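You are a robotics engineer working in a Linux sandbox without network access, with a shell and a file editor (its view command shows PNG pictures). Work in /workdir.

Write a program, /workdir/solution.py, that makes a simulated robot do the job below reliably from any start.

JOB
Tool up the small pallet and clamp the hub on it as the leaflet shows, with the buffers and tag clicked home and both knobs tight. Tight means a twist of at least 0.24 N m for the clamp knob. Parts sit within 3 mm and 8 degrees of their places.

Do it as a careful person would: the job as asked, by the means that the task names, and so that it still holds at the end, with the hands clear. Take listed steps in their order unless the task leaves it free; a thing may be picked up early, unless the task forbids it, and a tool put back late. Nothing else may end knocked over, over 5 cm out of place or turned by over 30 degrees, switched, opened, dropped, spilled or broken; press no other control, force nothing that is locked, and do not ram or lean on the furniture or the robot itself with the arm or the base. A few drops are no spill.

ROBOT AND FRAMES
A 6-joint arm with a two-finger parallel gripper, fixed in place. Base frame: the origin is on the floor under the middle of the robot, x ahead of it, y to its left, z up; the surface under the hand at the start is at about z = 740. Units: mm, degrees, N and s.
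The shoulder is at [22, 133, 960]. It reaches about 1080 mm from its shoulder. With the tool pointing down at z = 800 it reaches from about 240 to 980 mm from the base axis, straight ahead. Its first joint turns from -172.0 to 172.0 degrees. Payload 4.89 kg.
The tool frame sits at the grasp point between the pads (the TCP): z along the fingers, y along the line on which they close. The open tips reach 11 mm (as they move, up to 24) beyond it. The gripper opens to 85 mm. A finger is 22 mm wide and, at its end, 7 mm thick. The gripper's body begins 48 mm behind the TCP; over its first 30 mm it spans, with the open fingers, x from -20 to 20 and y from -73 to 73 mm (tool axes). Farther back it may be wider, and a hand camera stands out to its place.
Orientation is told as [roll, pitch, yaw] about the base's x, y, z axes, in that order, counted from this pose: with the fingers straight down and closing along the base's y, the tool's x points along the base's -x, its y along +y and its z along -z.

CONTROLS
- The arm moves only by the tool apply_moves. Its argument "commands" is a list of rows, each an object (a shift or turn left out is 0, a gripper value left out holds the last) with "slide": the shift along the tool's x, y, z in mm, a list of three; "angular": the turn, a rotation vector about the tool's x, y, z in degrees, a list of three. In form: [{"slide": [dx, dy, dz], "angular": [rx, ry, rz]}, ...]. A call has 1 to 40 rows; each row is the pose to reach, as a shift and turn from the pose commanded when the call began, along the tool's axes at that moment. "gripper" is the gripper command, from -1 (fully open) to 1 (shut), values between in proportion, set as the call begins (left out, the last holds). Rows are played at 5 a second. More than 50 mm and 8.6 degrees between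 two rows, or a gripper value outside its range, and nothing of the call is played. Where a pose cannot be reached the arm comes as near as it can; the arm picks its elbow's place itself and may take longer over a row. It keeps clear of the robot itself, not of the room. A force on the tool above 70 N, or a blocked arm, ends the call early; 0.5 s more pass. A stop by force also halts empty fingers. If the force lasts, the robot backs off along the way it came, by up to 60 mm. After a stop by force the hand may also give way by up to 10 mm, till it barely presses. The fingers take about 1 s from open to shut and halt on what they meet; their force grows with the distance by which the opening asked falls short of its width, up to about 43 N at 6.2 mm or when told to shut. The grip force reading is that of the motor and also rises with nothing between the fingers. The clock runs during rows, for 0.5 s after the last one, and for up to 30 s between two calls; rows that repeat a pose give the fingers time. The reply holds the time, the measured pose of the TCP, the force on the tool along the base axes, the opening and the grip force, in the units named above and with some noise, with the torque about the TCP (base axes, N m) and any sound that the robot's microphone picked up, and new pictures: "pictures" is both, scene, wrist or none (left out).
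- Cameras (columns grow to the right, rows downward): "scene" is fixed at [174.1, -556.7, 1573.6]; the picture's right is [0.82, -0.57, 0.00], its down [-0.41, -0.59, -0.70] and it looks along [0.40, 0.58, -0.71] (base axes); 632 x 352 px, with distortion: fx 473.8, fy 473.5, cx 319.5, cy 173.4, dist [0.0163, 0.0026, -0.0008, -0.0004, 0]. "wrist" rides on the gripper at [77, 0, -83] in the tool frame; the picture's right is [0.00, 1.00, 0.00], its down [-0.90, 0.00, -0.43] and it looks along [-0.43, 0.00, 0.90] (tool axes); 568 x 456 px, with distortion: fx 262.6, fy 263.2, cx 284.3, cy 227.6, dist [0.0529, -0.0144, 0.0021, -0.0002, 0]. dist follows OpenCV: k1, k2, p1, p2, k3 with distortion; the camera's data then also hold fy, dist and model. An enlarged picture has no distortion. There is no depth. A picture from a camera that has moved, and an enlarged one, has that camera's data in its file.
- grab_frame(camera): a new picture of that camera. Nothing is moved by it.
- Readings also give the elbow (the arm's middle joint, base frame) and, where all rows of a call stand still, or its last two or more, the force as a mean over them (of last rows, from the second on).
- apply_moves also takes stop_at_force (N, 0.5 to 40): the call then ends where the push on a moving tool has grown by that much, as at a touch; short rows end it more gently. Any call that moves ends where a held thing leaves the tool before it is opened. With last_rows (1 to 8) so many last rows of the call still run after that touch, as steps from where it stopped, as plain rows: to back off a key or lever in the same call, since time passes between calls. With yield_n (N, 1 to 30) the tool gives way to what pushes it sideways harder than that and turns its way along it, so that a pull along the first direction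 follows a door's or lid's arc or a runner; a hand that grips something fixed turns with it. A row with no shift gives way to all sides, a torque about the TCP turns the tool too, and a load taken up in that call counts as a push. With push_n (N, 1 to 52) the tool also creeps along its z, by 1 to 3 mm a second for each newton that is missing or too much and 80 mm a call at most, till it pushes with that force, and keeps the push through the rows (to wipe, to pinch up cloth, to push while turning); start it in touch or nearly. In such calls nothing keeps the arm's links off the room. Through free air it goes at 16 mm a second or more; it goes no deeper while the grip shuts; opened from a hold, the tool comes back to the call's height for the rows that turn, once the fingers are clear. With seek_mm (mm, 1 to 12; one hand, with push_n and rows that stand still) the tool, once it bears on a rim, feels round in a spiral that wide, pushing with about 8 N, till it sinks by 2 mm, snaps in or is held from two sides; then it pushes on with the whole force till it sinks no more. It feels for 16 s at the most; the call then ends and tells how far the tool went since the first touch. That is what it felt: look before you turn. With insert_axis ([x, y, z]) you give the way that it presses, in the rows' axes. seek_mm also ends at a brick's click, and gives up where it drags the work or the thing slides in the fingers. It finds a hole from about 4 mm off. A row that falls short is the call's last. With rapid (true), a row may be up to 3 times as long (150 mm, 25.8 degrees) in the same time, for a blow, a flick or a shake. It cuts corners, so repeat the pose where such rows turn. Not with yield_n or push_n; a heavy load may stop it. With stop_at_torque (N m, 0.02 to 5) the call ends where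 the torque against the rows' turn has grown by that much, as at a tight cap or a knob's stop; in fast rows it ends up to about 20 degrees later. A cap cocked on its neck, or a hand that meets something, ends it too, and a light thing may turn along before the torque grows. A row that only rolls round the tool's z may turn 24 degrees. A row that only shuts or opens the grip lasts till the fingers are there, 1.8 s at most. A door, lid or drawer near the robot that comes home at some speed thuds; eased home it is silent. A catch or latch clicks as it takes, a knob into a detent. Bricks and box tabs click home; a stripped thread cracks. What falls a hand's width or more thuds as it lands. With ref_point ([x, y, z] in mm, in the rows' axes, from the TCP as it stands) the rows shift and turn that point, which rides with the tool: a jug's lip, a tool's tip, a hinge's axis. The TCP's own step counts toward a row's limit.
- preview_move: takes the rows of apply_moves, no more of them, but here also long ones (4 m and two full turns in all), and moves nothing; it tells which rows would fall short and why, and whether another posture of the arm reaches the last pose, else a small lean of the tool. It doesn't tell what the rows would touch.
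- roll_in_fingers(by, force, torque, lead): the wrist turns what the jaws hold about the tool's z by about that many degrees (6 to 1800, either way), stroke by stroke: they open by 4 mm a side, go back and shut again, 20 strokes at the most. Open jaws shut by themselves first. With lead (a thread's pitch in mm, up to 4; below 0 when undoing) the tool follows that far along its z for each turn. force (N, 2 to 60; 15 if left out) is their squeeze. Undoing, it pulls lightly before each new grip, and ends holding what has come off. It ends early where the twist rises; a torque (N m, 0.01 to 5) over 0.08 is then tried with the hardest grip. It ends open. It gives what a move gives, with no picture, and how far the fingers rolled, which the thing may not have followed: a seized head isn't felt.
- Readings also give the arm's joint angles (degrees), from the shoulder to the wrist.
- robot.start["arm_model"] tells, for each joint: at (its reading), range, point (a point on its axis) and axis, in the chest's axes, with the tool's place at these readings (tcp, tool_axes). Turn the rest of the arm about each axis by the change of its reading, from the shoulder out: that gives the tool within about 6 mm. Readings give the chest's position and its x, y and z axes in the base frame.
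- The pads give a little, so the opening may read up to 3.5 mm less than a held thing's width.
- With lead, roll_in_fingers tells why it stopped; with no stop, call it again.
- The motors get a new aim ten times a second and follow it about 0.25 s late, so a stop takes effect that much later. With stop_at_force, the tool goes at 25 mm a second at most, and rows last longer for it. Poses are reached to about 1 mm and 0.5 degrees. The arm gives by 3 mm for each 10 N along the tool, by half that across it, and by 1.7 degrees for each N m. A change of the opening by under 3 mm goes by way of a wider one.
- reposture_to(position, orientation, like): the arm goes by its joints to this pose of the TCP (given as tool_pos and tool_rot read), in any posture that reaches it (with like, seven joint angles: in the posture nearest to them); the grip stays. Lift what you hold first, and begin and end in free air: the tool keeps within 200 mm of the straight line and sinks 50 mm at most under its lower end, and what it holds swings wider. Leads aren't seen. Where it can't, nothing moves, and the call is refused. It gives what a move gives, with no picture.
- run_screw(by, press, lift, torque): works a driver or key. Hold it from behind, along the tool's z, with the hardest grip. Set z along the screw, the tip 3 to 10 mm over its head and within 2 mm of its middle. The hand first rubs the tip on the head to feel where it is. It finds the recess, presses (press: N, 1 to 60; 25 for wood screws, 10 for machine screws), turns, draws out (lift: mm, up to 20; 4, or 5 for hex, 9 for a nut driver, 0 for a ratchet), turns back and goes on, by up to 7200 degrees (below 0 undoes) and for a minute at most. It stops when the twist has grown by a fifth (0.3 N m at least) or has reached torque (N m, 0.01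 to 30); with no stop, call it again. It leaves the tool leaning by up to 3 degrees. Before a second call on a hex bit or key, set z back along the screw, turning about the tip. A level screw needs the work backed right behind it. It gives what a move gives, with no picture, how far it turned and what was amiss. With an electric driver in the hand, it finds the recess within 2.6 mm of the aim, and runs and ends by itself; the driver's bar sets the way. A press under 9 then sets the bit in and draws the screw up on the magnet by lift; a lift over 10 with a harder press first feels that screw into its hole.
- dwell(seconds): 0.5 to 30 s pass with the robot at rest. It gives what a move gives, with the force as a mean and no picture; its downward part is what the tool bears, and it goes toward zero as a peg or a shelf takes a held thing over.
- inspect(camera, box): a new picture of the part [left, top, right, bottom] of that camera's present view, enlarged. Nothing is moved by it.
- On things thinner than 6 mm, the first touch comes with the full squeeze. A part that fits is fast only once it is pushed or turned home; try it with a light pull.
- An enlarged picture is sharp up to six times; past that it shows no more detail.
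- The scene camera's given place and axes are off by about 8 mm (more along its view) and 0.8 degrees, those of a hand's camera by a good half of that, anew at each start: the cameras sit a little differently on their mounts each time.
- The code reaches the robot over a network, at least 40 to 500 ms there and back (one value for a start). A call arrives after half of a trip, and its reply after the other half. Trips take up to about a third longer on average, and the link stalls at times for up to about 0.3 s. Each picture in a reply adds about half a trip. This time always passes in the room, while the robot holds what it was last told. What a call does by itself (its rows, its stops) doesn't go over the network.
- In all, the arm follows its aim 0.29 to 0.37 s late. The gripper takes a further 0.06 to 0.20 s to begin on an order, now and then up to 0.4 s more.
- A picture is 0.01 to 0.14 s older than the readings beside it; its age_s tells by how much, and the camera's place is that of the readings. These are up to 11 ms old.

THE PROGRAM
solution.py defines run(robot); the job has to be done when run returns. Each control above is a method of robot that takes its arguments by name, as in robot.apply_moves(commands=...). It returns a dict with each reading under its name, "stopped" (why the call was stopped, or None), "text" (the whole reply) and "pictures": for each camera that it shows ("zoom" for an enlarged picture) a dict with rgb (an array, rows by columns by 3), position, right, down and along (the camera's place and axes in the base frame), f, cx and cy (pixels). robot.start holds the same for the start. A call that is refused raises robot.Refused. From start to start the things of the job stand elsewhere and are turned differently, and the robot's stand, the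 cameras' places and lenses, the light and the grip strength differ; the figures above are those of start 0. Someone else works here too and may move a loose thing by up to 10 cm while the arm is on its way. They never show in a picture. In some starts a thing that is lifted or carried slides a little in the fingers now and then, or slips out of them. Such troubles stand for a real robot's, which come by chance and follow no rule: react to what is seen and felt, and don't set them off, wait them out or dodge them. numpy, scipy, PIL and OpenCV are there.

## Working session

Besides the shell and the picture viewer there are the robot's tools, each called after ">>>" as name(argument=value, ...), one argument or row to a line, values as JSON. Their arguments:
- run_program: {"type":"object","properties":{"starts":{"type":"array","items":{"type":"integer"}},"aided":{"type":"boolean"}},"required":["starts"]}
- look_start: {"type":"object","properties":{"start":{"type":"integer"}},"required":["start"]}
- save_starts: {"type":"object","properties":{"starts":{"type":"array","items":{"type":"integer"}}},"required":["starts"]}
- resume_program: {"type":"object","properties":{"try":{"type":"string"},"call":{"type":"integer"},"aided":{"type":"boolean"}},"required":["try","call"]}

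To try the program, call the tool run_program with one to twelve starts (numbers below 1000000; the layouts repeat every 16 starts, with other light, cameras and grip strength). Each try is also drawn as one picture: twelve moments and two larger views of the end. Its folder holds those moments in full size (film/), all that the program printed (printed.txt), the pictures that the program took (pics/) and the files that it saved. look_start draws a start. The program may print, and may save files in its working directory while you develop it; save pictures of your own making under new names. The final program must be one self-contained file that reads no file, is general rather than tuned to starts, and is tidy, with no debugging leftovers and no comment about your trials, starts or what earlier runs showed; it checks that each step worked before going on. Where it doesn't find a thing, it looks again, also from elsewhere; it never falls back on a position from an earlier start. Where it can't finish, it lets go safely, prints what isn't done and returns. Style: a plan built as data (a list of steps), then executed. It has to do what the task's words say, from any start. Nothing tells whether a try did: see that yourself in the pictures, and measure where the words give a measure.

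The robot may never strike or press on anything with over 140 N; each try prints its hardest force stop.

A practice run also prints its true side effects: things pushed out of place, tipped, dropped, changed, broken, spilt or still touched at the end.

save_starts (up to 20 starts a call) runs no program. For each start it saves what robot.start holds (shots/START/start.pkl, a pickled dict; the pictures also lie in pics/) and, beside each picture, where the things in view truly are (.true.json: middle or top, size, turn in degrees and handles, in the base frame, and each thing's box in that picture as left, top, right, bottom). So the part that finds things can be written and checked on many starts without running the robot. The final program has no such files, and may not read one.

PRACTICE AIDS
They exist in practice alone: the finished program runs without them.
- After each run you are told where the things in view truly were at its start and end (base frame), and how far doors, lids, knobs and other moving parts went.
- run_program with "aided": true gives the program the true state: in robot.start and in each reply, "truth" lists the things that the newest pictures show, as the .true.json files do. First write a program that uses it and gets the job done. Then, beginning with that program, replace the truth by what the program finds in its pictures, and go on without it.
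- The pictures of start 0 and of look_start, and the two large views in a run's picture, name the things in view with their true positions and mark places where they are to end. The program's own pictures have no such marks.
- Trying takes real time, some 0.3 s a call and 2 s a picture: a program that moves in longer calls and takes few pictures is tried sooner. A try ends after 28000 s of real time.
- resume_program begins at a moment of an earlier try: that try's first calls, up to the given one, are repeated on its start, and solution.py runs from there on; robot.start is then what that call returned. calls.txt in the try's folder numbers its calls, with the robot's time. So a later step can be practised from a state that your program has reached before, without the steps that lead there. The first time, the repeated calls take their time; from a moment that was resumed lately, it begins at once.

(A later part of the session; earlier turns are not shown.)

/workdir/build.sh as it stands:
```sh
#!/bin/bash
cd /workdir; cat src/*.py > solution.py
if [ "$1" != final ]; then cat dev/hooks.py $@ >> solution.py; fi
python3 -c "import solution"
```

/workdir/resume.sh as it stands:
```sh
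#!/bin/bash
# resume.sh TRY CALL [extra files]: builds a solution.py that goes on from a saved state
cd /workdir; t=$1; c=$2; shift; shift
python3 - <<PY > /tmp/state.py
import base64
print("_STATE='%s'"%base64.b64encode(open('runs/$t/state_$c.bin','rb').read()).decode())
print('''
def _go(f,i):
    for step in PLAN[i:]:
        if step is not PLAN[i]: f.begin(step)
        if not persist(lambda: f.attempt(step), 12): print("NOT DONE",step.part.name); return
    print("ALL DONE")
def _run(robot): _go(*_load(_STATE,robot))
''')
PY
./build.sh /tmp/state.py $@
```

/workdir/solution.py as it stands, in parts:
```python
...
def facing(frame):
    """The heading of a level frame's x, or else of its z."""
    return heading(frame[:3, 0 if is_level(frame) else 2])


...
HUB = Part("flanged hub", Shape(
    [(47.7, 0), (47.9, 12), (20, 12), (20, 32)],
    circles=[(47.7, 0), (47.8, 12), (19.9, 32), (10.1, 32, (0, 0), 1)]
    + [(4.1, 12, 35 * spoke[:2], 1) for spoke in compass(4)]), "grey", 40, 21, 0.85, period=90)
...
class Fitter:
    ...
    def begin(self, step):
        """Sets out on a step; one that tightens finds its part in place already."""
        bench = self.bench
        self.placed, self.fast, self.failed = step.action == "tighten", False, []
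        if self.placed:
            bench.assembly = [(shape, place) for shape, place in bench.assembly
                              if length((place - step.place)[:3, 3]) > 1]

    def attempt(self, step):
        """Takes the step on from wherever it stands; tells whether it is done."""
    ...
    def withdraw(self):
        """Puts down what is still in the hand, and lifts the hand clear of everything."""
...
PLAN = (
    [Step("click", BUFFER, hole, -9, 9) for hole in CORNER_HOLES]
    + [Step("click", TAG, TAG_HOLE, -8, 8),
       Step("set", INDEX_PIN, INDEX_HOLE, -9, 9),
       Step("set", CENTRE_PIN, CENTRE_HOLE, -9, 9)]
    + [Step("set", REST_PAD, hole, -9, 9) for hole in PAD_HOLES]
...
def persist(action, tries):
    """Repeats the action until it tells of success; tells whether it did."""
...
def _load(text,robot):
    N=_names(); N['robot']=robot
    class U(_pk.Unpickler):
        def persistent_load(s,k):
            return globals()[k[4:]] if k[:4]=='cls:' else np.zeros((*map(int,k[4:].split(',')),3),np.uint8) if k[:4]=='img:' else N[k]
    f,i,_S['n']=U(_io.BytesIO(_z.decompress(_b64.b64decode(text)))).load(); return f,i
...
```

```bash
cd /workdir && cat src/50_fitter.py
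```

```text
# ---------------------------------------------------------------- handling

TILTS = (-62, 28)  # how far the tool can tilt close to the table
SPARE = 12.0       # how much wider than a part the fingers open
PITCH = 1.25       # of the studs
SURE = 0.68        # the likeness at which a part is taken to be there
TIGHT = 0.29       # the twist in N m that a knob has to take, with a margin for the sensor's noise


@dataclass(frozen=True)
class Step:
    action: str          # "set", "click", "screw" or "tighten"
    part: Part
    at: tuple            # on the pallet
    level: float         # of the part's foot over the pallet's top, when it is home
    travel: float        # from the first touch to home
    yaw: float = 0.0

    @property
    def place(self):
        return pose((*self.at, DECK + self.level), turn(z=self.yaw))

    def askew(self, seen):
        """How far the part seen on the pallet is turned from its place; only the hub has play."""
        return wrap(facing(seen) - self.yaw, HUB.period) if self.part is HUB else 0.0

    def is_home(self, seen):
        return (seen - self.place)[2, 3] < 2.5 and abs(self.askew(seen)) < 2.5


@dataclass(frozen=True)
class Grip:
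    tool: np.ndarray
    tilt: float
    width: float
    makeshift: bool = False  # good only for getting the part out into the open

    @property
    def opening(self):
        return min(self.width + (0.5 if self.makeshift else 1) * SPARE, 85)

    @property
    def tips(self):
        return carry(self.tool, finger_reach(self.width) * UP)

    @property
    def way_in(self):
        """Poses that the tool takes as it goes in, and as it lifts."""
        return [self.tool, self.tool @ pose((0, 0, -20)), self.tool @ pose((0, 0, -55)),
                shifted(self.tool, 15 * UP)]

    def repeats(self, other):
        return (length(self.tips - other.tips) < (5 if self.makeshift else 12)
                and abs(self.tool[:3, 1] @ other.tool[:3, 1]) > 0.93)


def grip_width(part, in_tool):
    if part is STRAP:
        return np.ptp(carry(in_tool, part.shape.hull)[:, 1])
    return part.width


class Fitter:
    """Picks parts up and fits them to the pallet."""

    def __init__(self, bench):
        self.bench, self.arm = bench, bench.arm
        self.misses = 0      # how often the part has not gone in since it was gripped
        self.failed = []     # the grips that have failed in the present step
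        self.last_held_at = self.arm.tool[:3, 3]
        self.placed = False  # whether the present step's part may be in its place already
        self.fast = False    # whether it has been found to be clicked home, or tight

    # -- finding and picking

    def waist_grip(self, sighting, yaw, tilt):
        """The grip on the part's waist, with the fingertips clear of its floor."""
        part, frame = sighting.part, sighting.frame
        rotation = tool_rotation(yaw, tilt)
        width = grip_width(part, pose(rot=rotation.T) @ frame)
        waist = carry(frame, part.waist * UP)
        floor = carry(frame, part.shape.hull)[:, 2].min()
        tips = waist + (5 if is_upright(frame) and not tilt else 7) * rotation[:, 2]
        tips[2] = max(tips[2], floor + 1.8 + 11 * abs(rotation[2, 0]))
        return Grip(pose(tips - finger_reach(width) * rotation[:, 2], rotation), tilt, width)

    def makeshift_grips(self, sighting, tilt):
        """Grips with only a corner or the tips of the fingers, or end to end, best first."""
        part, frame = sighting.part, sighting.frame
        skin = carry(frame, part.shape.skin)
        heights = np.arange(skin[:, 2].min() + 2 + 0.2 * abs(tilt), skin[:, 2].max() - 3, 3)
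        yaws = facing(frame) + np.arange(0, 360, (part.flats or 15) if is_level(frame) else 90)
        for aside, height, yaw in product((0, -4, 4, -8, 8), heights, yaws):
            centred = pose((*sighting.middle[:2], height), tool_rotation(yaw, tilt))
            tips = centred @ pose((aside, 0, 0))
            x, y, z = carry(inverse(tips), skin).T
            depth = -np.maximum(np.abs(x) - 11, z)
            between, well_between = y[depth > 0], y[depth > 2.5]
            if len(well_between) and 5 < np.ptp(between) < min(np.ptp(well_between) + 0.7, 78):
                middle, width = (between.min() + between.max()) / 2, np.ptp(between)
                tool = tips @ pose((0, middle, -finger_reach(width)))
                yield Grip(tool, tilt, width, makeshift=True)

    def placings(self, step, in_tool):
        """The tool poses, in the pallet's frame, that put a part so held into its place."""
        return [step.place @ pose(rot=turn(z=yaw)) @ inverse(in_tool)
                for yaw in np.arange(0, 360, step.part.period or 10)]

    def merit(self, tool, balls, obstacles):
        """How good a pose is: clear of things, with the wrist near the middle of its range."""
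        gap = self.bench.clearance(tool, balls, obstacles, 12.0)
        if gap < 0.5:
            return -np.inf
        return min(gap, 6) + 0.3 * gap - 0.008 * abs(self.arm.posture(tool)[0])

    def next_rest(self, part, in_tool):
        """The most upright way to set down a part so held: its lean, and the tool's tilt."""
        if abs(in_tool[1, 2]) > 0.5:
            return 90.0, 0.0
        in_hand = heading([-in_tool[2, 2], in_tool[0, 2]])
        for rest in sorted([0.0] + [lean(lie) for lie in part.shape.lies]):
            for tilt in (wrap(rest - in_hand), wrap(-rest - in_hand)):
                if TILTS[0] - 6 <= tilt <= TILTS[1] + 6:
                    return rest, tilt
        return 180.0, 0.0

    def rate_grip(self, step, sighting, grip, obstacles):
        """How good a grip is; best is one with which the part can go straight to its place."""
        part, frame = sighting.part, sighting.frame
        in_tool, balls = inverse(grip.tool) @ frame, hand_balls(grip.opening)
        if any(map(grip.repeats, self.failed)) or np.isinf(self.merit(grip.tool, balls, obstacles)):
            return -np.inf
        merit = min(self.merit(tool, balls, obstacles) for tool in grip.way_in)
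        direct = is_upright(frame) and not grip.tilt and grip.width < part.width + 5
        if direct and part.period > 45:
            onward = max(self.merit(self.bench.pallet @ placing, balls, obstacles)
                         for placing in self.placings(step, in_tool))
            direct = np.isfinite(onward)
            merit += 0.3 * (onward - 9) if direct else 0
        rest, down = self.next_rest(part, in_tool)
        strain = sum(max(tilt / limit for limit in TILTS) ** 2 for tilt in (grip.tilt, down))
        return (merit - 3 * (not direct) - 0.2 * rest - 0.02 * (grip.width - part.width)
                - 2.5 * strain)

    def choose_grip(self, step, sighting):
        """The best grip from straight above, or else a tilted one, or else a makeshift."""
        part, frame = sighting.part, sighting.frame
        obstacles = self.bench.obstacles(without=sighting)
        yaws = facing(frame) + np.arange(0, 360, (part.flats or 10) if is_level(frame) else 180)
        choices = []
        for tilts in ([0], range(TILTS[0], 46, 5)):
            grips = [self.waist_grip(sighting, yaw, tilt) for yaw, tilt in product(yaws, tilts)]
            choices += [(self.rate_grip(step, sighting, grip, obstacles), grip) for grip in grips]
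            merit, grip = best(choices)
            if merit > 3:
                break
        return grip if np.isfinite(merit) else self.choose_makeshift(sighting, obstacles)

    def choose_makeshift(self, sighting, obstacles):
        """The clearest grip on a part that is hemmed in, even if it may graze something."""
        for tilt in (0, -20, 20, -40, 40):
            choices = [(min(self.bench.clearance(tool, hand_balls(grip.opening), obstacles, 3.0)
                            for tool in grip.way_in), grip)
                       for grip in self.makeshift_grips(sighting, tilt)
                       if not any(map(grip.repeats, self.failed))]
            if choices and best(choices)[0] > -2:
                return best(choices)[1]
        self.failed.clear()
        raise Setback(f"the {sighting.part.name} cannot be reached")

    def locate(self, step):
        """Looks at a loose part from above; searches ever wider if it is not there."""
        bench, part = self.bench, step.part
        sighting = max((seen for seen in bench.loose if seen.part is part), default=None,
                       key=lambda seen: seen.score + 0.3 * (bench.off_pallet(seen.middle) < 20))
        if sighting is None:
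            bench.survey(fallen=part)
            self.placed = bench.lacks(part)
            raise Setback(f"no {part.name} was in sight")
        try:
            rotations = [self.choose_grip(step, sighting).tool[:3, :3]]
        except Setback:
            rotations = []
        offsets = [(60, 0, 110), (35, 0, 130), (0, 0, 140), (0, 0, 200)]
        self.arm.grip(85)
        if bench.visit(bench.viewpoints(sighting.middle, offsets, rotations)):
            above = bench.look(sighting.middle, 35 + part.shape.size).behind(bench.fixtures()[1:])
            frame = match_turned([above], part, sighting.frame, (-8, -4, 0, 4, 8), 9, 0.75)[1]
            if likeness([above], part, frame)[0] > 0.5:
                sighting.frame = frame
                return sighting, above
        self.dismiss(sighting)

    def dismiss(self, sighting):
        """Gives up a sighting that a close look does not bear out, and looks round for the part."""
        self.bench.loose.remove(sighting)
        self.bench.dismissed.append(sighting)
        self.bench.search_round(sighting.middle, sighting.part)
        raise Setback(f"the {sighting.part.name} was not where it had been seen")

    def pick(self, step):
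        """Takes a loose part in the hand, and lifts it a little."""
        bench, arm, part = self.bench, self.arm, step.part
        sighting, above = self.locate(step)
        self.hover(self.choose_grip(step, sighting))
        close = bench.look(sighting.middle, part.shape.size + 8).behind(bench.fixtures()[1:])
        score, sighting.frame = recognise([above, close], part, sighting.middle, part.rests,
                                          bench.floors(sighting.middle))
        if score < SURE or bench.is_fitted(sighting):
            self.dismiss(sighting)
        grip = self.choose_grip(step, sighting)
        self.close_on(sighting, grip)
        if is_upright(sighting.frame) and not grip.makeshift:
            bench.centre_camera()
        bench.loose.remove(sighting)
        stopped = arm.follow([shifted(arm.aim, 15 * UP)], pace=5, stop_at_force=15)
        if stopped and self.still_holding():
            self.let_go(arm.opening + SPARE)
            self.placed = True
            raise Setback(f"the {part.name} does not come off")

    def hover(self, grip):
        """Opens the fingers for the grip and stands off from it, unless that is so already."""
        off = inverse(self.arm.aim) @ grip.tool @ pose((0, 0, -50))
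        if abs(self.arm.opening - grip.opening) > 1.5:
            self.arm.grip(grip.opening)
        if length(off[:3, 3]) > 5 or length(rotvec(off)) > 6:
            self.bench.travel(self.arm.aim @ off)

    def close_on(self, sighting, grip):
        """Goes in along the fingers, shuts them on the part, and notes how it lies in them."""
        arm, part, frame = self.arm, sighting.part, sighting.frame
        self.hover(grip)
        self.failed.append(grip)
        if arm.follow([grip.tool @ pose((0, 0, -40)), grip.tool], pace=5, stop_at_force=8):
            self.let_go(grip.opening)
            raise Setback(f"the fingers met something on the way to the {part.name}")
        arm.grip(0)
        if arm.opening < 4 or abs(arm.opening - grip.width) > 3.5 and not grip.makeshift:
            self.let_go(grip.opening)
            raise Setback(f"the fingers did not close on the {part.name}")
        self.failed.pop()
        self.last_held_at, self.misses = arm.tool[:3, 3], 2 * grip.makeshift
        held = self.bench.held = Sighting(part, inverse(arm.tool) @ frame, sighting.score)
        if not grip.makeshift:
            flats = part.flats if is_level(frame) else 180
            askew = wrap(facing(frame) - heading(arm.tool[:3, 1]) + 90, flats) if flats else 0
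            held.frame[:3, :3] = arm.tool[:3, :3].T @ turn(z=-askew) @ frame[:3, :3]
            held.frame[1, 3] -= carry(held.frame, part.waist * UP)[1]
            held.frame = self.look_in_hand(0)

    def look_in_hand(self, slide):
        """The held part's pose in the tool frame, if it has slid down by that much at the most."""
        held, model = self.bench.held, alone(self.bench.held.part)
        view = self.bench.look(carry(self.arm.tool, held.middle), held.part.shape.size + 6)
        frame = view.tool @ held.frame
        drop = max(np.arange(-slide / 4, slide + 0.1, 0.5), key=lambda drop: match(
            [view], model, shifted(frame, -drop * UP), 0, 0.5, 200)[0] - 0.012 * abs(drop))
        yaws = range(-15, 16) if slide and held.part is HUB else [0]
        frame = match_turned([view], held.part, shifted(frame, -drop * UP), yaws, 1.5, 0.5)[1]
        axes = pose(carry(frame, held.part.waist * UP), view.tool[:3, :3])
        slack = (1.5, 0.3, 0.8, 0.2, 3, 0.5) if slide else (1.5, 0.3, 0.3, 0.2, 0.7, 0.5)
        return inverse(view.tool) @ fit([view], model, frame, slack, axes=axes)[1]

    def check_hold(self):
        """Makes sure that the part is still in the hand, and follows it if it has slid."""
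        held = self.bench.held
        if not self.still_holding():
            raise Setback(f"the {held.part.name} slipped out of the fingers")
        self.last_held_at = self.arm.tool[:3, 3]
        seen = self.look_in_hand(12)
        view_line = unit(held.middle - self.bench.camera_in_tool[:3, 3])
        slide = carry(seen, held.part.shape.hull) - carry(held.frame, held.part.shape.hull)
        if length(np.cross(slide, view_line)).mean() > 0.4:
            held.frame = seen

    def still_holding(self):
        return self.arm.opening > 3

    def let_go(self, width):
        """Opens the fingers and draws them back along themselves."""
        self.arm.grip(width)
        self.bench.held = None
        self.arm.follow([self.arm.aim @ pose((0, 0, -45))], pace=8)

    # -- setting down

    def set_down(self):
        """Puts the held part on a free spot of the table, as upright as the hold allows."""
        bench, arm, held = self.bench, self.arm, self.bench.held
        obstacles = bench.obstacles()
        spots = grid(bench.on_table(bench.centre), 500, 20.0).reshape(-1, 3)
        spots = spots[bench.is_bare(spots) & (np.abs(arm.radius(spots) - 620) < 190)]
        room = np.minimum(obstacles.query(spots + 10 * UP, distance_upper_bound=90)[0], 90)
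        spots = spots[np.argsort(0.03 * length(spots - arm.tool[:3, 3]) - room)[:60:2]]
        balls = hand_balls(min(arm.opening + SPARE, 85))
        rest, tilt = self.next_rest(held.part, held.frame)
        spins = (-140, -110, -70, -40, 40, 70, 110, 140) if rest else range(0, 360, 20)

        def standing(spot, spin):
            rotation = tool_rotation(arm.bearing(spot) + spin, tilt)
            hull = carry(held.frame, held.part.shape.hull) @ rotation.T
            return pose(spot - [*(rotation @ held.middle)[:2], hull[:, 2].min()], rotation)

        merit, spot, spin = best(
            (min(self.merit(shifted(standing(spot, spin), rise * UP), balls, obstacles)
                 for rise in (0, 40)) - 0.1 * rank, spot, spin)
            for rank, spot in enumerate(spots) for spin in spins)
        if np.isinf(merit):
            raise Setback(f"there is no room to set the {held.part.name} down")
        bench.travel(shifted(standing(spot, spin), 25 * UP))
        self.check_hold()
        tool = standing(spot, spin)
        arm.follow([shifted(tool, 20 * UP), shifted(tool, 4 * UP)], pace=5, stop_at_force=4)
        self.touch_down(12, pace=0.5)

    def touch_down(self, depth, pace):
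        """Lowers the held part until it bears, and lets it go."""
        arm, held = self.arm, self.bench.held
        arm.follow([shifted(arm.aim, -depth * UP)], pace=pace, stop_at_force=2.5)
        self.bench.loose.append(Sighting(held.part, arm.tool @ held.frame, 3.0))
        self.let_go(arm.opening + SPARE)

    # -- fitting

    def fit_to_insert(self, step):
        """Whether the part is so held that it can go into its place without a new grip."""
        bench, held = self.bench, self.bench.held
        balls, obstacles = hand_balls(self.arm.opening + 8), bench.obstacles()
        return (self.misses < 2 and lean(held.frame) > (177 if step.action == "screw" else 168)
                and abs(self.arm.opening - held.part.width) < 3.5
                and any(np.isfinite(self.merit(bench.pallet @ placing, balls, obstacles))
                        for placing in self.placings(step, held.frame)))

    def bring_over(self, step):
        """Holds the part over its place; gives the part's pose for when it is home."""
        bench, arm = self.bench, self.arm
        balls, obstacles = hand_balls(arm.opening + 8), bench.obstacles()
        placing = max(self.placings(step, bench.held.frame),
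                      key=lambda tool: self.merit(bench.pallet @ tool, balls, obstacles)
                      - 0.01 * length((tool @ bench.camera_in_tool)[:2, 3]))
        seated = placing @ bench.held.frame
        target = (bench.pallet @ seated)[:3, 3] + step.travel * UP
        rotation = (bench.pallet @ placing)[:3, :3]
        if not bench.visit(bench.viewpoints(target, [(70, 0, 125), (60, 0, 160)], [rotation])):
            raise Setback("the pallet cannot be reached")
        above = bench.look(target, 110)
        bench.track_pallet([above])
        bench.travel(shifted(bench.pallet @ placing, (step.travel + 30) * UP))
        close = bench.look(target, 60 + step.part.shape.size)
        bench.track_pallet([above, close])
        self.check_hold()
        return bench.pallet @ seated

    def lower(self, home, force, pace=1.2):
        """Goes down toward home until it bears with this force; gives the height that is left."""
        self.arm.follow([shifted(home, -(2 + 0.3 * force) * UP)], pace=pace, stop_at_force=force)
        return self.arm.tool[2, 3] - home[2, 3]

    def insert(self, step):
        """Brings the held part down to just over its place, and seats it."""
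        arm = self.arm
        seated = self.bring_over(step)
        home = seated @ inverse(self.bench.held.frame)
        self.placed = True
        self.misses += 1
        if arm.follow([shifted(home, (step.travel + rise) * UP) for rise in (23, 5)],
                      pace=5, stop_at_force=6):
            arm.follow([shifted(arm.aim, 25 * UP)], pace=5)
            raise Setback(f"the {step.part.name} did not get down to its place")
        self.seat(step, seated)

    def seat(self, step, seated):
        """Lowers the held part home, feeling its way past any rim that it meets."""
        arm, held = self.arm, self.bench.held
        home = pose(seated[:3, 3] - arm.tool[:3, :3] @ held.frame[:3, 3], arm.aim[:3, :3])
        arm.sounds.clear()
        lowest, failures = np.inf, 0
        while True:
            left = self.lower(home, 5)
            if step.action == "click" and not arm.sounds and left < step.travel - 3:
                left = self.lower(home, 18)
            if not self.still_holding() or left > step.travel + 5:
                break
            if left < (step.travel - 1.2 if step.action == "screw" else 2.5):
                self.fast = step.action == "click" and ("snap" in arm.sounds or self.resists_pull())
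                if self.fast or step.action != "click":
                    return self.finish(step)
            lowest, failures = (left, 0) if left < lowest - 2 else (lowest, failures + 1)
            if failures > 4:
                break
            self.rub(1.2 + 0.4 * failures)
            home[:2, 3] = arm.tool[:2, 3]
        arm.follow([shifted(arm.aim, (step.travel + 25) * UP)], pace=5, stop_at_force=15)
        raise Setback(f"the {step.part.name} did not go into its place")

    def rub(self, radius):
        """Sinks by 2 mm in a spiral that widens to this radius, rocking a little as it goes."""
        aim, path = self.arm.aim, []
        for share in np.linspace(0, 1, 40):
            aside = radius * (0.25 + 0.75 * share) * compass(1, 1200 * share)[0]
            rock = pose(rot=turn(z=0.7 * radius * np.sin(4 * np.pi * share)))
            path.append(shifted(aim @ rock, aside - 2 * share * UP))
        self.arm.follow(path + [shifted(aim, -2 * UP)], pace=0.6 * radius, stop_at_force=12)

    def resists_pull(self):
        stopped = self.arm.follow([shifted(self.arm.aim, 5 * UP)], pace=0.8, stop_at_force=3)
        return bool(stopped) and self.still_holding()

    def finish(self, step):
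        """Runs a knob down until it is snug; lets go."""
        self.bench.held = None
        for _ in range(5 if step.action == "screw" else 0):
            if self.roll(1800, torque=TIGHT):
                break
        self.let_go(step.part.width + 8)

    def roll(self, angle, **limits):
        stopped = self.arm.call("roll_in_fingers", by=angle, force=25,
                                lead=float(np.copysign(PITCH, angle)), **limits)
        self.arm.forget_aim()
        return stopped

    def grip_in_place(self, step, seen, rolls=(0,)):
        """Takes hold of the part where it is seen on the pallet, with room for these rolls."""
        part, bench = step.part, self.bench
        sighting = Sighting(part, bench.pallet @ seen, 1.0)
        balls, obstacles = hand_balls(part.width + SPARE), bench.obstacles()
        self.close_on(sighting, max(
            (self.waist_grip(sighting, facing(sighting.frame) + yaw, 0)
             for yaw in range(0, 360, 180 if part is STRAP else 30)),
            key=lambda grip: min(self.merit(grip.tool @ pose(rot=turn(z=roll)), balls, obstacles)
                                 for roll in rolls)))

    def reseat(self, step, seen):
        """Takes a part that is in its place, but not home, the rest of the way."""
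        self.grip_in_place(step, seen)
        if step.part is KNOB:
            self.roll(-360)
            self.arm.grip(0)
        if step.askew(seen):
            self.arm.follow([self.arm.aim @ pose(rot=turn(z=step.askew(seen)))], stop_at_force=12)
        self.seat(step, self.bench.pallet @ step.place)

    def tighten(self, step, seen):
        """Turns a seated knob until it is well tight or the fingers slip; tells if it is tight."""
        arm = self.arm
        self.grip_in_place(step, seen, range(0, 91, 15))
        twists, taken, shut = [0.0] * 3, 0.0, arm.opening
        while len(twists) < 60 and taken < (TIGHT if arm.opening > shut + 0.9 else 1.4 * TIGHT):
            arm.call("apply_moves", commands=[{"angular": [0, 0, 1.5]}])
            twists.append(arm.reply["moment"][2])
            taken = max(taken, np.mean(twists[-3:]), twists[-1] - 0.08)
        arm.forget_aim()
        self.let_go(KNOB.width + SPARE)
        print(f"The {KNOB.name} at {step.at} took a twist of {taken:.2f} N m.")
        return taken >= TIGHT

    def examine(self, step):
        """The pose on the pallet in which the part is seen at or over its place, or None."""
        bench, part = self.bench, step.part
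        middle = carry(bench.pallet @ step.place, part.shape.middle)
        if not bench.visit(bench.viewpoints(middle, [(-20, 0, 105), (-30, 0, 150)],
                                            [self.arm.aim[:3, :3]])):
            raise Setback("the pallet cannot be reached")
        self.arm.grip(85)
        view = bench.look(middle, 80 + part.shape.size / 2)
        bench.track_pallet([view.behind([(part.shape, bench.pallet @ step.place)])])
        view = view.behind(bench.fixtures())
        yaws = {KNOB: range(0, 30, 3), HUB: np.arange(-9, 10, 1.5)}.get(part, [0])
        heights = []
        for rise in range(int(step.travel) + 2):
            raised = shifted(step.place, rise * UP)
            score, frame = match_turned([view], part, bench.pallet @ raised, yaws, 0.5, 0.5)
            heights.append((score - 0.015 * rise, raised, frame))
        _, raised, frame = best(heights)
        if likeness([view], part, frame, (0.7, 0.7, 0.5, 0, 0, 1))[0] < SURE:
            return None
        return pose(raised[:3, 3], bench.pallet[:3, :3].T @ frame[:3, :3])

    # -- the steps

    def search_for_dropped(self, part):
        """Looks for a part along the way since it was last known to be in the hand."""
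        start, end = self.last_held_at, self.arm.tool[:3, 3]
        count = 1 + int(length(end - start) / 200)
        for point in np.linspace(start, end, 2 * count + 1)[-2::-2]:
            self.bench.search_round(point, part)
            if not self.bench.lacks(part, SURE):
                break

    def begin(self, step):
        """Sets out on a step; one that tightens finds its part in place already."""
        bench = self.bench
        self.placed, self.fast, self.failed = step.action == "tighten", False, []
        if self.placed:
            bench.assembly = [(shape, place) for shape, place in bench.assembly
                              if length((place - step.place)[:3, 3]) > 1]

    def attempt(self, step):
        """Takes the step on from wherever it stands; tells whether it is done."""
        bench = self.bench
        if bench.held and not self.still_holding():
            bench.held = None
            if not self.placed:
                self.search_for_dropped(step.part)
        if bench.held or not self.placed:
            self.placed = False
            if not bench.held:
                self.pick(step)
            if not self.fit_to_insert(step):
                self.set_down()
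                return False
            self.insert(step)
        seen = self.examine(step)
        if seen is None:
            self.placed = step.action == "tighten"
            self.search_for_dropped(step.part)
            raise Setback(f"the {step.part.name} does not sit in its place")
        if not step.is_home(seen) or step.action == "click" and not self.fast:
            self.reseat(step, seen)
            return False
        if step.action == "tighten" and not self.fast:
            self.fast = self.tighten(step, seen)
            return False
        bench.assembly.append((step.part.shape, pose(step.place[:3, 3], seen[:3, :3])))
        if step.part in bench.wanted:
            bench.wanted.remove(step.part)
        return True

    def withdraw(self):
        """Puts down what is still in the hand, and lifts the hand clear of everything."""
        bench, arm = self.bench, self.arm
        if bench.held and self.still_holding():
            try:
                self.set_down()
            except Setback:
                self.touch_down(arm.tool[2, 3] - bench.table, pace=3)
        bench.held = None
        bench.travel(bench.waypoint(arm.aim, bench.table + 260, 560))
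        return True
```

```bash
cd /workdir && cat src/90_plan.py; cat dev/hooks.py
```

```text
# ---------------------------------------------------------------- the plan

PLAN = (
    [Step("click", BUFFER, hole, -9, 9) for hole in CORNER_HOLES]
    + [Step("click", TAG, TAG_HOLE, -8, 8),
       Step("set", INDEX_PIN, INDEX_HOLE, -9, 9),
       Step("set", CENTRE_PIN, CENTRE_HOLE, -9, 9)]
    + [Step("set", REST_PAD, hole, -9, 9) for hole in PAD_HOLES]
    + [Step("set", HEEL_POST, hole, -9, 9) for hole in POST_HOLES]
    + [Step("set", HUB, CENTRE_HOLE, 16, 21)]
    + [Step("set", STRAP, (71 * side, 0), 28, 21, yaw=90 - 90 * side) for side in (-1, 1)]
    + [Step("screw", KNOB, stud, 40, 9) for stud in STUDS]
    + [Step("tighten", KNOB, stud, 40, 9) for stud in STUDS])


def persist(action, tries):
    """Repeats the action until it tells of success; tells whether it did."""
    for _ in range(tries):
        try:
            if action():
                return True
        except Setback as setback:
            print(f"Setback: {setback}.")
    return False


def run(robot):
    bench = Bench(robot, [step.part for step in PLAN if step.action != "tighten"])
    fitter = Fitter(bench)
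    to_do = list(PLAN)
    if persist(lambda: bench.survey() or bench.loose, 3):
        for step in PLAN:
            fitter.begin(step)
            if not persist(lambda: fitter.attempt(step), 24):
                break
            to_do.remove(step)
    persist(fitter.withdraw, 3)
    for step in to_do:
        print(f"Not done: {step.action} the {step.part.name} at {step.at} on the pallet.")
    if not to_do:
        print("The pallet is tooled up, and the hub is clamped.")


# DEV HOOKS
import time as _time, traceback as _tb, pickle as _pk
np.set_printoptions(suppress=True,linewidth=200,precision=2)
_S={'n':0,'pic':0}
def _fp(T): return f"{T[:3,3].round(1)} lean{lean(T):.1f} yaw{heading(T[:3,0]):.1f}"
def _ft(T): return f"{T[:3,3].round(2)} ax{np.degrees(T[:2,2]).round(1)} yaw{heading(T[:3,0]):.1f}"
def _wrap(cls,name,after=None,before=None):
    f=getattr(cls,name) if cls else globals()[name]
    def g(*a,**k):
        pre=before(*a,**k) if before else None
        r=f(*a,**k)
        if after: after(r,pre,*a,**k)
        return r
    setattr(cls,name,g) if cls else globals().__setitem__(name,g)
class _R:
    def __init__(s,r): s.r=r; s.start=r.start; s.Refused=r.Refused
    def __getattr__(s,n):
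        def g(**k):
            r=getattr(s.r,n)(**k); _S['n']+=1
            if n=='inspect': _S['pic']+=1; print(f"      #{_S['n']} pic{_S['pic']}")
            elif 'tool_pos' in r:
                ex={a:b for a,b in r.items() if a in('heard','fingers rolled','strokes','the tool went since the first touch')}
                print(f"      #{_S['n']} t{r['clock']} {n[:5]} {len(k.get('commands',[]))}",{a:(round(b,2) if isinstance(b,float) else b) for a,b in k.items() if a!='commands'},r['tool_pos'],r['tool_rot'],'F',r['wrist_force'],'Mz',r['moment'][2],'o',r['opening'],(r['stopped'] or '')[:110],ex or '')
            return r
        return g
_wrap(None,'calibrate',lambda r,p,*a:print('  calib',r[0],_fp(r[1]),round(r[2],3)))
_wrap(None,'find_pallet',lambda r,p,*a:print('  find_pallet',round(r[0],2),_fp(r[1])))
_wrap(None,'find_leaflet',lambda r,p,*a:print('  leaflet',round(r[0],2),_fp(r[1])))
def _m(r,p,*a,**k):
    import sys
    f=sys._getframe(2); 
    while f.f_code.co_name.startswith('<'): f=f.f_back
    if f.f_code.co_name in('track_pallet',): print('     match',f.f_code.co_name,round(r[0],2),(r[1]-a[2])[:3,3])
_wrap(None,'match',_m); _wrap(None,'match_turned',_m)
_wrap(Bench,'take_stock',lambda r,p,s,*a,**k:print('  stock','; '.join(f"{x.part.name} {x.score:.2f} {x.middle.round(0)}"+(f" LEAN{lean(x.frame):.0f}" if lean(x.frame)>1 else '') for x in s.loose if x not in p)),lambda s,*a,**k:list(s.loose))
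_wrap(Bench,'track_pallet',lambda r,p,s,*a:print('    pallet',_fp(s.pallet)))
_wrap(Fitter,'choose_grip',lambda r,p,s,st,sg:print('    grasp',Rotation.from_matrix(r.tool[:3,:3]@POINTING_DOWN).as_euler('xyz',degrees=True)[:0:-1].round()*[1,-1],'r',round(s.arm.radius(sg.middle)),('MAKESHIFT w%.0f %s'%(r.width,(r.tips-sg.middle).round())) if r.makeshift else ''))
_wrap(Fitter,'look_in_hand',lambda r,p,s,*a:print('    inhand 0',_ft(r),'exp',_ft(s.bench.held.frame)))
def _lk(r,p,*a,**k):
    import sys
    n=sys._getframe(2).f_code.co_name
    if n in('pick','locate','examine'): print('     match',n,'likeness',round(r[0],2),_fp(r[1]))
_wrap(None,'likeness',_lk); _wrap(None,'recognise',_lk)
def _mt(r,p,*a,**k): _S.setdefault('mt',[]).append(round(float(r[0]),2))
_wrap(None,'match_turned',_mt)
_wrap(Fitter,'examine',lambda r,p,s,st:print('    examine',None if r is None else (r-st.place)[:3,3].round(1),max(_S['mt'])),lambda *a:_S.update(mt=[]))
_wrap(Fitter,'reseat',None,lambda *a:print('  reseat'))
_wrap(Fitter,'lower',lambda r,p,s,h,*a,**k:print('    lower left',round(r,2),'xy',(s.arm.tool-h)[:2,3],s.arm.sounds))
_wrap(Fitter,'attempt',None,lambda s,st:print(f"== {st.part.name} {st.at} call {_S['n']} t{s.arm.reply['clock']} cpu{_time.process_time():.0f}"))
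import io as _io, zlib as _z, base64 as _b64
def _names():
    N={}
    for k,v in list(globals().items()):
        if isinstance(v,Part): N[k]=v; N[k+'.shape']=v.shape
        elif isinstance(v,Shape): N[k]=v
    for i,st in enumerate(PLAN): N[f'PLAN{i}']=st
    return N
def _dump(f,st):
    ids={id(v):k for k,v in _names().items()}; ids[id(f.arm.robot)]='robot'
    class P(_pk.Pickler):
        def persistent_id(s,o):
            if isinstance(o,type) and globals().get(o.__name__) is o and o.__name__ in('Fitter','Bench','Arm','Sighting','View','Grip'): return 'cls:'+o.__name__
            if isinstance(o,np.ndarray) and o.ndim==3 and o.dtype==np.uint8: return 'img:%d,%d'%o.shape[:2]
            return ids.get(id(o))
    b=_io.BytesIO(); P(b).dump((f,PLAN.index(st),_S['n'])); open(f"state_{_S['n']}.bin",'wb').write(_z.compress(b.getvalue()))
def _load(text,robot):
    N=_names(); N['robot']=robot
    class U(_pk.Unpickler):
        def persistent_load(s,k):
            return globals()[k[4:]] if k[:4]=='cls:' else np.zeros((*map(int,k[4:].split(',')),3),np.uint8) if k[:4]=='img:' else N[k]
    f,i,_S['n']=U(_io.BytesIO(_z.decompress(_b64.b64decode(text)))).load(); return f,i
_wrap(Fitter,'attempt',None,_dump)
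_wrap(Fitter,'insert',None,_dump)
_wrap(Fitter,'set_down',None,lambda s,*a:print('  set_down',_ft(s.bench.held.frame)))
_run=run
def run(robot):
    t=_time.time()
    try: _run(_R(robot))
    except Exception: print('CRASH',_tb.format_exc())
    print('\n'*3+' '*2600+f"calls {_S['n']} pics {_S['pic']} cpu {_time.process_time():.0f} real {_time.time()-t:.0f}")
```

```bash
cd /workdir && ls runs/026_start32000 | grep state | tr '\n' ' '; grep -n "^==" runs/026_start32000/printed.txt | tail -14; cat > /tmp/x_hub.py <<'E'

def _run(robot):
    f,i=_load(_STATE,robot)
    print('step',i,len(f.bench.assembly))
    f.bench.assembly=[a for a in f.bench.assembly if a[0] is not HUB.shape]
    st=PLAN[12]; assert st.part is HUB
    f.begin(st); f.placed=True
    print('done',persist(lambda: f.attempt(st),4))
    print([ (facing(p)) for s,p in f.bench.assembly if s is HUB.shape])
    f.withdraw()
E
./resume.sh 026_start32000 396 /tmp/x_hub.py; tail -5 solution.py
```

```text
state_107.bin state_119.bin state_129.bin state_141.bin state_151.bin state_163.bin state_173.bin state_185.bin state_195.bin state_207.bin state_218.bin state_230.bin state_240.bin state_252.bin state_268.bin state_271.bin state_290.bin state_306.bin state_316.bin state_328.bin state_338.bin state_350.bin state_360.bin state_372.bin state_382.bin state_396.bin state_406.bin state_420.bin state_430.bin state_444.bin state_454.bin state_455.bin state_475.bin state_490.bin state_507.bin state_52.bin state_523.bin state_533.bin state_548.bin state_563.bin state_566.bin state_583.bin state_63.bin state_75.bin state_85.bin state_97.bin 571:== heel post (-96, 0) call 328 t632.9 cpu79
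614:== heel post (96, 0) call 350 t672.5 cpu81
657:== flanged hub (0, 0) call 372 t712.9 cpu83
703:== strap clamp (-71, 0) call 396 t761.3 cpu85
749:== strap clamp (71, 0) call 420 t808.9 cpu87
795:== clamp knob (-64, 0) call 444 t857.6 cpu89
814:== clamp knob (-64, 0) call 455 t879.3 cpu91
871:== clamp knob (64, 0) call 490 t1097.1 cpu95
897:== clamp knob (64, 0) call 507 t1133.9 cpu97
922:== clamp knob (64, 0) call 523 t1165.3 cpu99
968:== clamp knob (-64, 0) call 548 t1377.1 cpu102
991:== clamp knob (-64, 0) call 563 t1402.5 cpu102
1000:== clamp knob (64, 0) call 566 t1406.0 cpu103
1025:== clamp knob (64, 0) call 583 t1430.6 cpu104
    st=PLAN[12]; assert st.part is HUB
    f.begin(st); f.placed=True
    print('done',persist(lambda: f.attempt(st),4))
    print([ (facing(p)) for s,p in f.bench.assembly if s is HUB.shape])
    f.withdraw()
```

>>> resume_program(
  try="026_start32000",
  call=396,
)

```text
start 32000: the program ran to its end; ended at 789 s after 16 calls; force stops 0; side effects: none; picture: runs/027_start32000/film.png
truly, at the start (base frame, mm): small pallet middle [660.0, 50.0, 773.0], turned -90.0 degrees; rest pad middle [542.0, 339.0, 752.0], turned -15.0 degrees; rest pad middle [726.0, 433.0, 752.0], turned -16.0 degrees; rest pad middle [651.0, 212.0, 752.0], turned 65.0 degrees; centre pin middle [462.0, 347.0, 763.0], turned 121.0 degrees; index pin middle [619.0, 480.0, 758.0], turned 41.0 degrees; heel post middle [740.0, -328.0, 762.0], turned 27.0 degrees; strap clamp middle [477.0, 156.0, 746.0], turned -38.0 degrees; heel post middle [705.0, -133.0, 762.0], turned 60.0 degrees; strap clamp middle [635.0, -116.0, 746.0], turned 7.0 degrees; flanged hub middle [781.0, 346.0, 756.0], turned -86.0 degrees; corner buffer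 middle [542.0, -95.0, 753.0], turned 65.0 degrees; corner buffer middle [815.0, -316.0, 753.0], turned -98.0 degrees; corner buffer middle [507.0, -179.0, 753.0], turned -40.0 degrees; corner buffer middle [814.0, -247.0, 753.0], turned -20.0 degrees; data tag middle [464.0, -74.0, 750.0], turned -127.0 degrees
truly, at the end (base frame, mm): small pallet middle [659.0, 50.0, 773.0], turned -90.0 degrees; rest pad middle [641.0, 19.0, 758.0], turned -8.0 degrees; centre pin middle [659.0, 50.0, 769.0], turned 78.0 degrees; index pin middle [624.0, 51.0, 764.0], turned 4.0 degrees; heel post middle [659.0, -46.0, 768.0], turned 7.0 degrees; strap clamp middle [477.0, 156.0, 746.0], turned -38.0 degrees; heel post middle [659.0, 147.0, 768.0], turned 160.0 degrees; strap clamp middle [635.0, -116.0, 746.0], turned 7.0 degrees; flanged hub middle [659.0, 51.0, 787.0], turned -90.0 degrees; corner buffer middle [727.0, -55.0, 760.0], turned 36.0 degrees; corner buffer middle [591.0, -56.0, 760.0], turned -167.0 degrees; corner buffer middle [727.0, 157.0, 760.0], turned 20.0 degrees; corner buffer middle [591.0, 156.0, 760.0], turned 110.0 degrees; data tag middle [593.0, 106.0, 759.0], turned -97.0 degrees; clamp knob middle [770.0, 493.0, 753.0], turned -148.0 degrees; clamp knob middle [777.0, -148.0, 753.0], turned -118.0 degrees
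                                                                                                                                                                                                                                                                                                                                                                                                                                                                                                                                                                                                                                                                                                                                                                                                                                                                                                                                                                                                                                                                                                                                                                                                                                                                                                                                                                                                                                                                                                                                                                                                                                                                                                                                                                                                                                                                                                                                                                                                                                                                                                                                                                                                                                                                                                                                                                                                                                                                                                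                                                                     calls 412 pics 3 cpu 4 real 30
```

```bash
cd /workdir && cut -c1-220 runs/027_start32000/printed.txt | head -50
```

```text
step 13 16
== flanged hub (0, 0) call 396 t761.3 cpu1
      #397 t762.7 apply 1 {} [635.6, 46.7, 892.6] [0.1, -1.5, 9.8] F [0.8, -0.3, -0.4] Mz -0.01 o 85.3  
      #398 t763.7 apply 1 {'gripper': -1.0} [635.6, 46.7, 892.6] [0.1, -1.5, 9.8] F [0.0, 0.6, -0.5] Mz 0.0 o 85.3  
      #399 pic1
     match track_pallet 0.75 [-1.  0.  0.]
     match track_pallet 0.75 [-1.  0.  0.]
    pallet [658.3  50.3 740.1] lean0.0 yaw-89.9
     match examine likeness 1.07 [657.7  49.6 772.2] lean0.0 yaw-95.0
    examine [0. 0. 0.] 0.86
  reseat
      #400 t766.8 apply 1 {'gripper': -0.22} [635.6, 46.7, 892.6] [0.1, -1.5, 9.8] F [0.2, -1.4, 0.0] Mz -0.01 o 52.4  
      #401 t769.1 apply 7 {} [658.7, 50.0, 860.0] [-0.2, 0.0, -4.1] F [0.4, -0.5, 0.5] Mz 0.01 o 52.4  
      #402 t772.1 apply 11 {'stop_at_force': 8} [658.1, 50.3, 810.1] [-0.2, -0.1, -4.6] F [1.0, 0.3, 0.0] Mz -0.01 o 52.4  
      #403 t774.2 apply 1 {'gripper': 1.0} [658.6, 51.0, 810.4] [-0.2, -0.1, -4.5] F [-0.2, -0.2, 0.3] Mz 0.01 o 40.0  
      #404 pic2
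    inhand 0 [ 0.41  0.   38.75] ax[-0.1 -0.2] yaw-90.1 exp [ 0.3   0.07 38.27] ax[-0.1 -0.2] yaw-90.1
      #405 t776.0 apply 3 {'stop_at_force': 12} [658.5, 50.9, 810.3] [-0.2, -0.1, -0.1] F [0.7, 0.2, -0.3] Mz -0.01 o 40.0  
      #406 t777.4 apply 3 {'stop_at_force': 5} [658.5, 50.9, 810.3] [-0.2, -0.1, -0.1] F [0.3, 0.1, -0.2] Mz 0.01 o 40.0 stopped in row 3: the force on the tool changed by as much as was asked; the commanded pose now lie
    lower left -0.59 xy [-0.15  0.43] []
      #407 t778.6 apply 1 {'gripper': -0.13} [657.9, 50.2, 810.2] [-0.2, -0.1, -0.1] F [0.0, 0.8, 0.3] Mz 0.0 o 48.0  
      #408 t781.0 apply 8 {} [658.3, 49.8, 855.2] [-0.2, -0.1, -0.1] F [0.3, 0.3, 0.0] Mz 0.04 o 48.0  
== flanged hub (0, 0) call 408 t781.0 cpu2
      #409 t782.9 apply 5 {} [638.9, 50.3, 892.2] [0.1, 0.1, -0.1] F [0.0, -1.3, -0.2] Mz 0.01 o 48.0  
      #410 t784.6 apply 1 {'gripper': -1.0} [638.9, 50.2, 892.2] [0.1, 0.1, -0.1] F [-0.1, -0.1, 0.1] Mz -0.01 o 85.2  
      #411 pic3
     match track_pallet 0.78 [0. 0. 0.]
     match track_pallet 0.78 [0. 0. 0.]
    pallet [658.4  50.2 740. ] lean0.0 yaw-89.9
     match examine likeness 1.07 [657.8  50.8 772.1] lean0.0 yaw-90.0
    examine [0. 0. 0.] 0.87
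done True
[np.float64(-1.780574404034294e-16)]
      #412 t788.8 apply 8 {} [617.8, 48.2, 1000.5] [0.1, 0.1, -0.1] F [0.0, -0.1, -0.1] Mz 0.0 o 85.2  



                                                                                                                                                                                                                            
```

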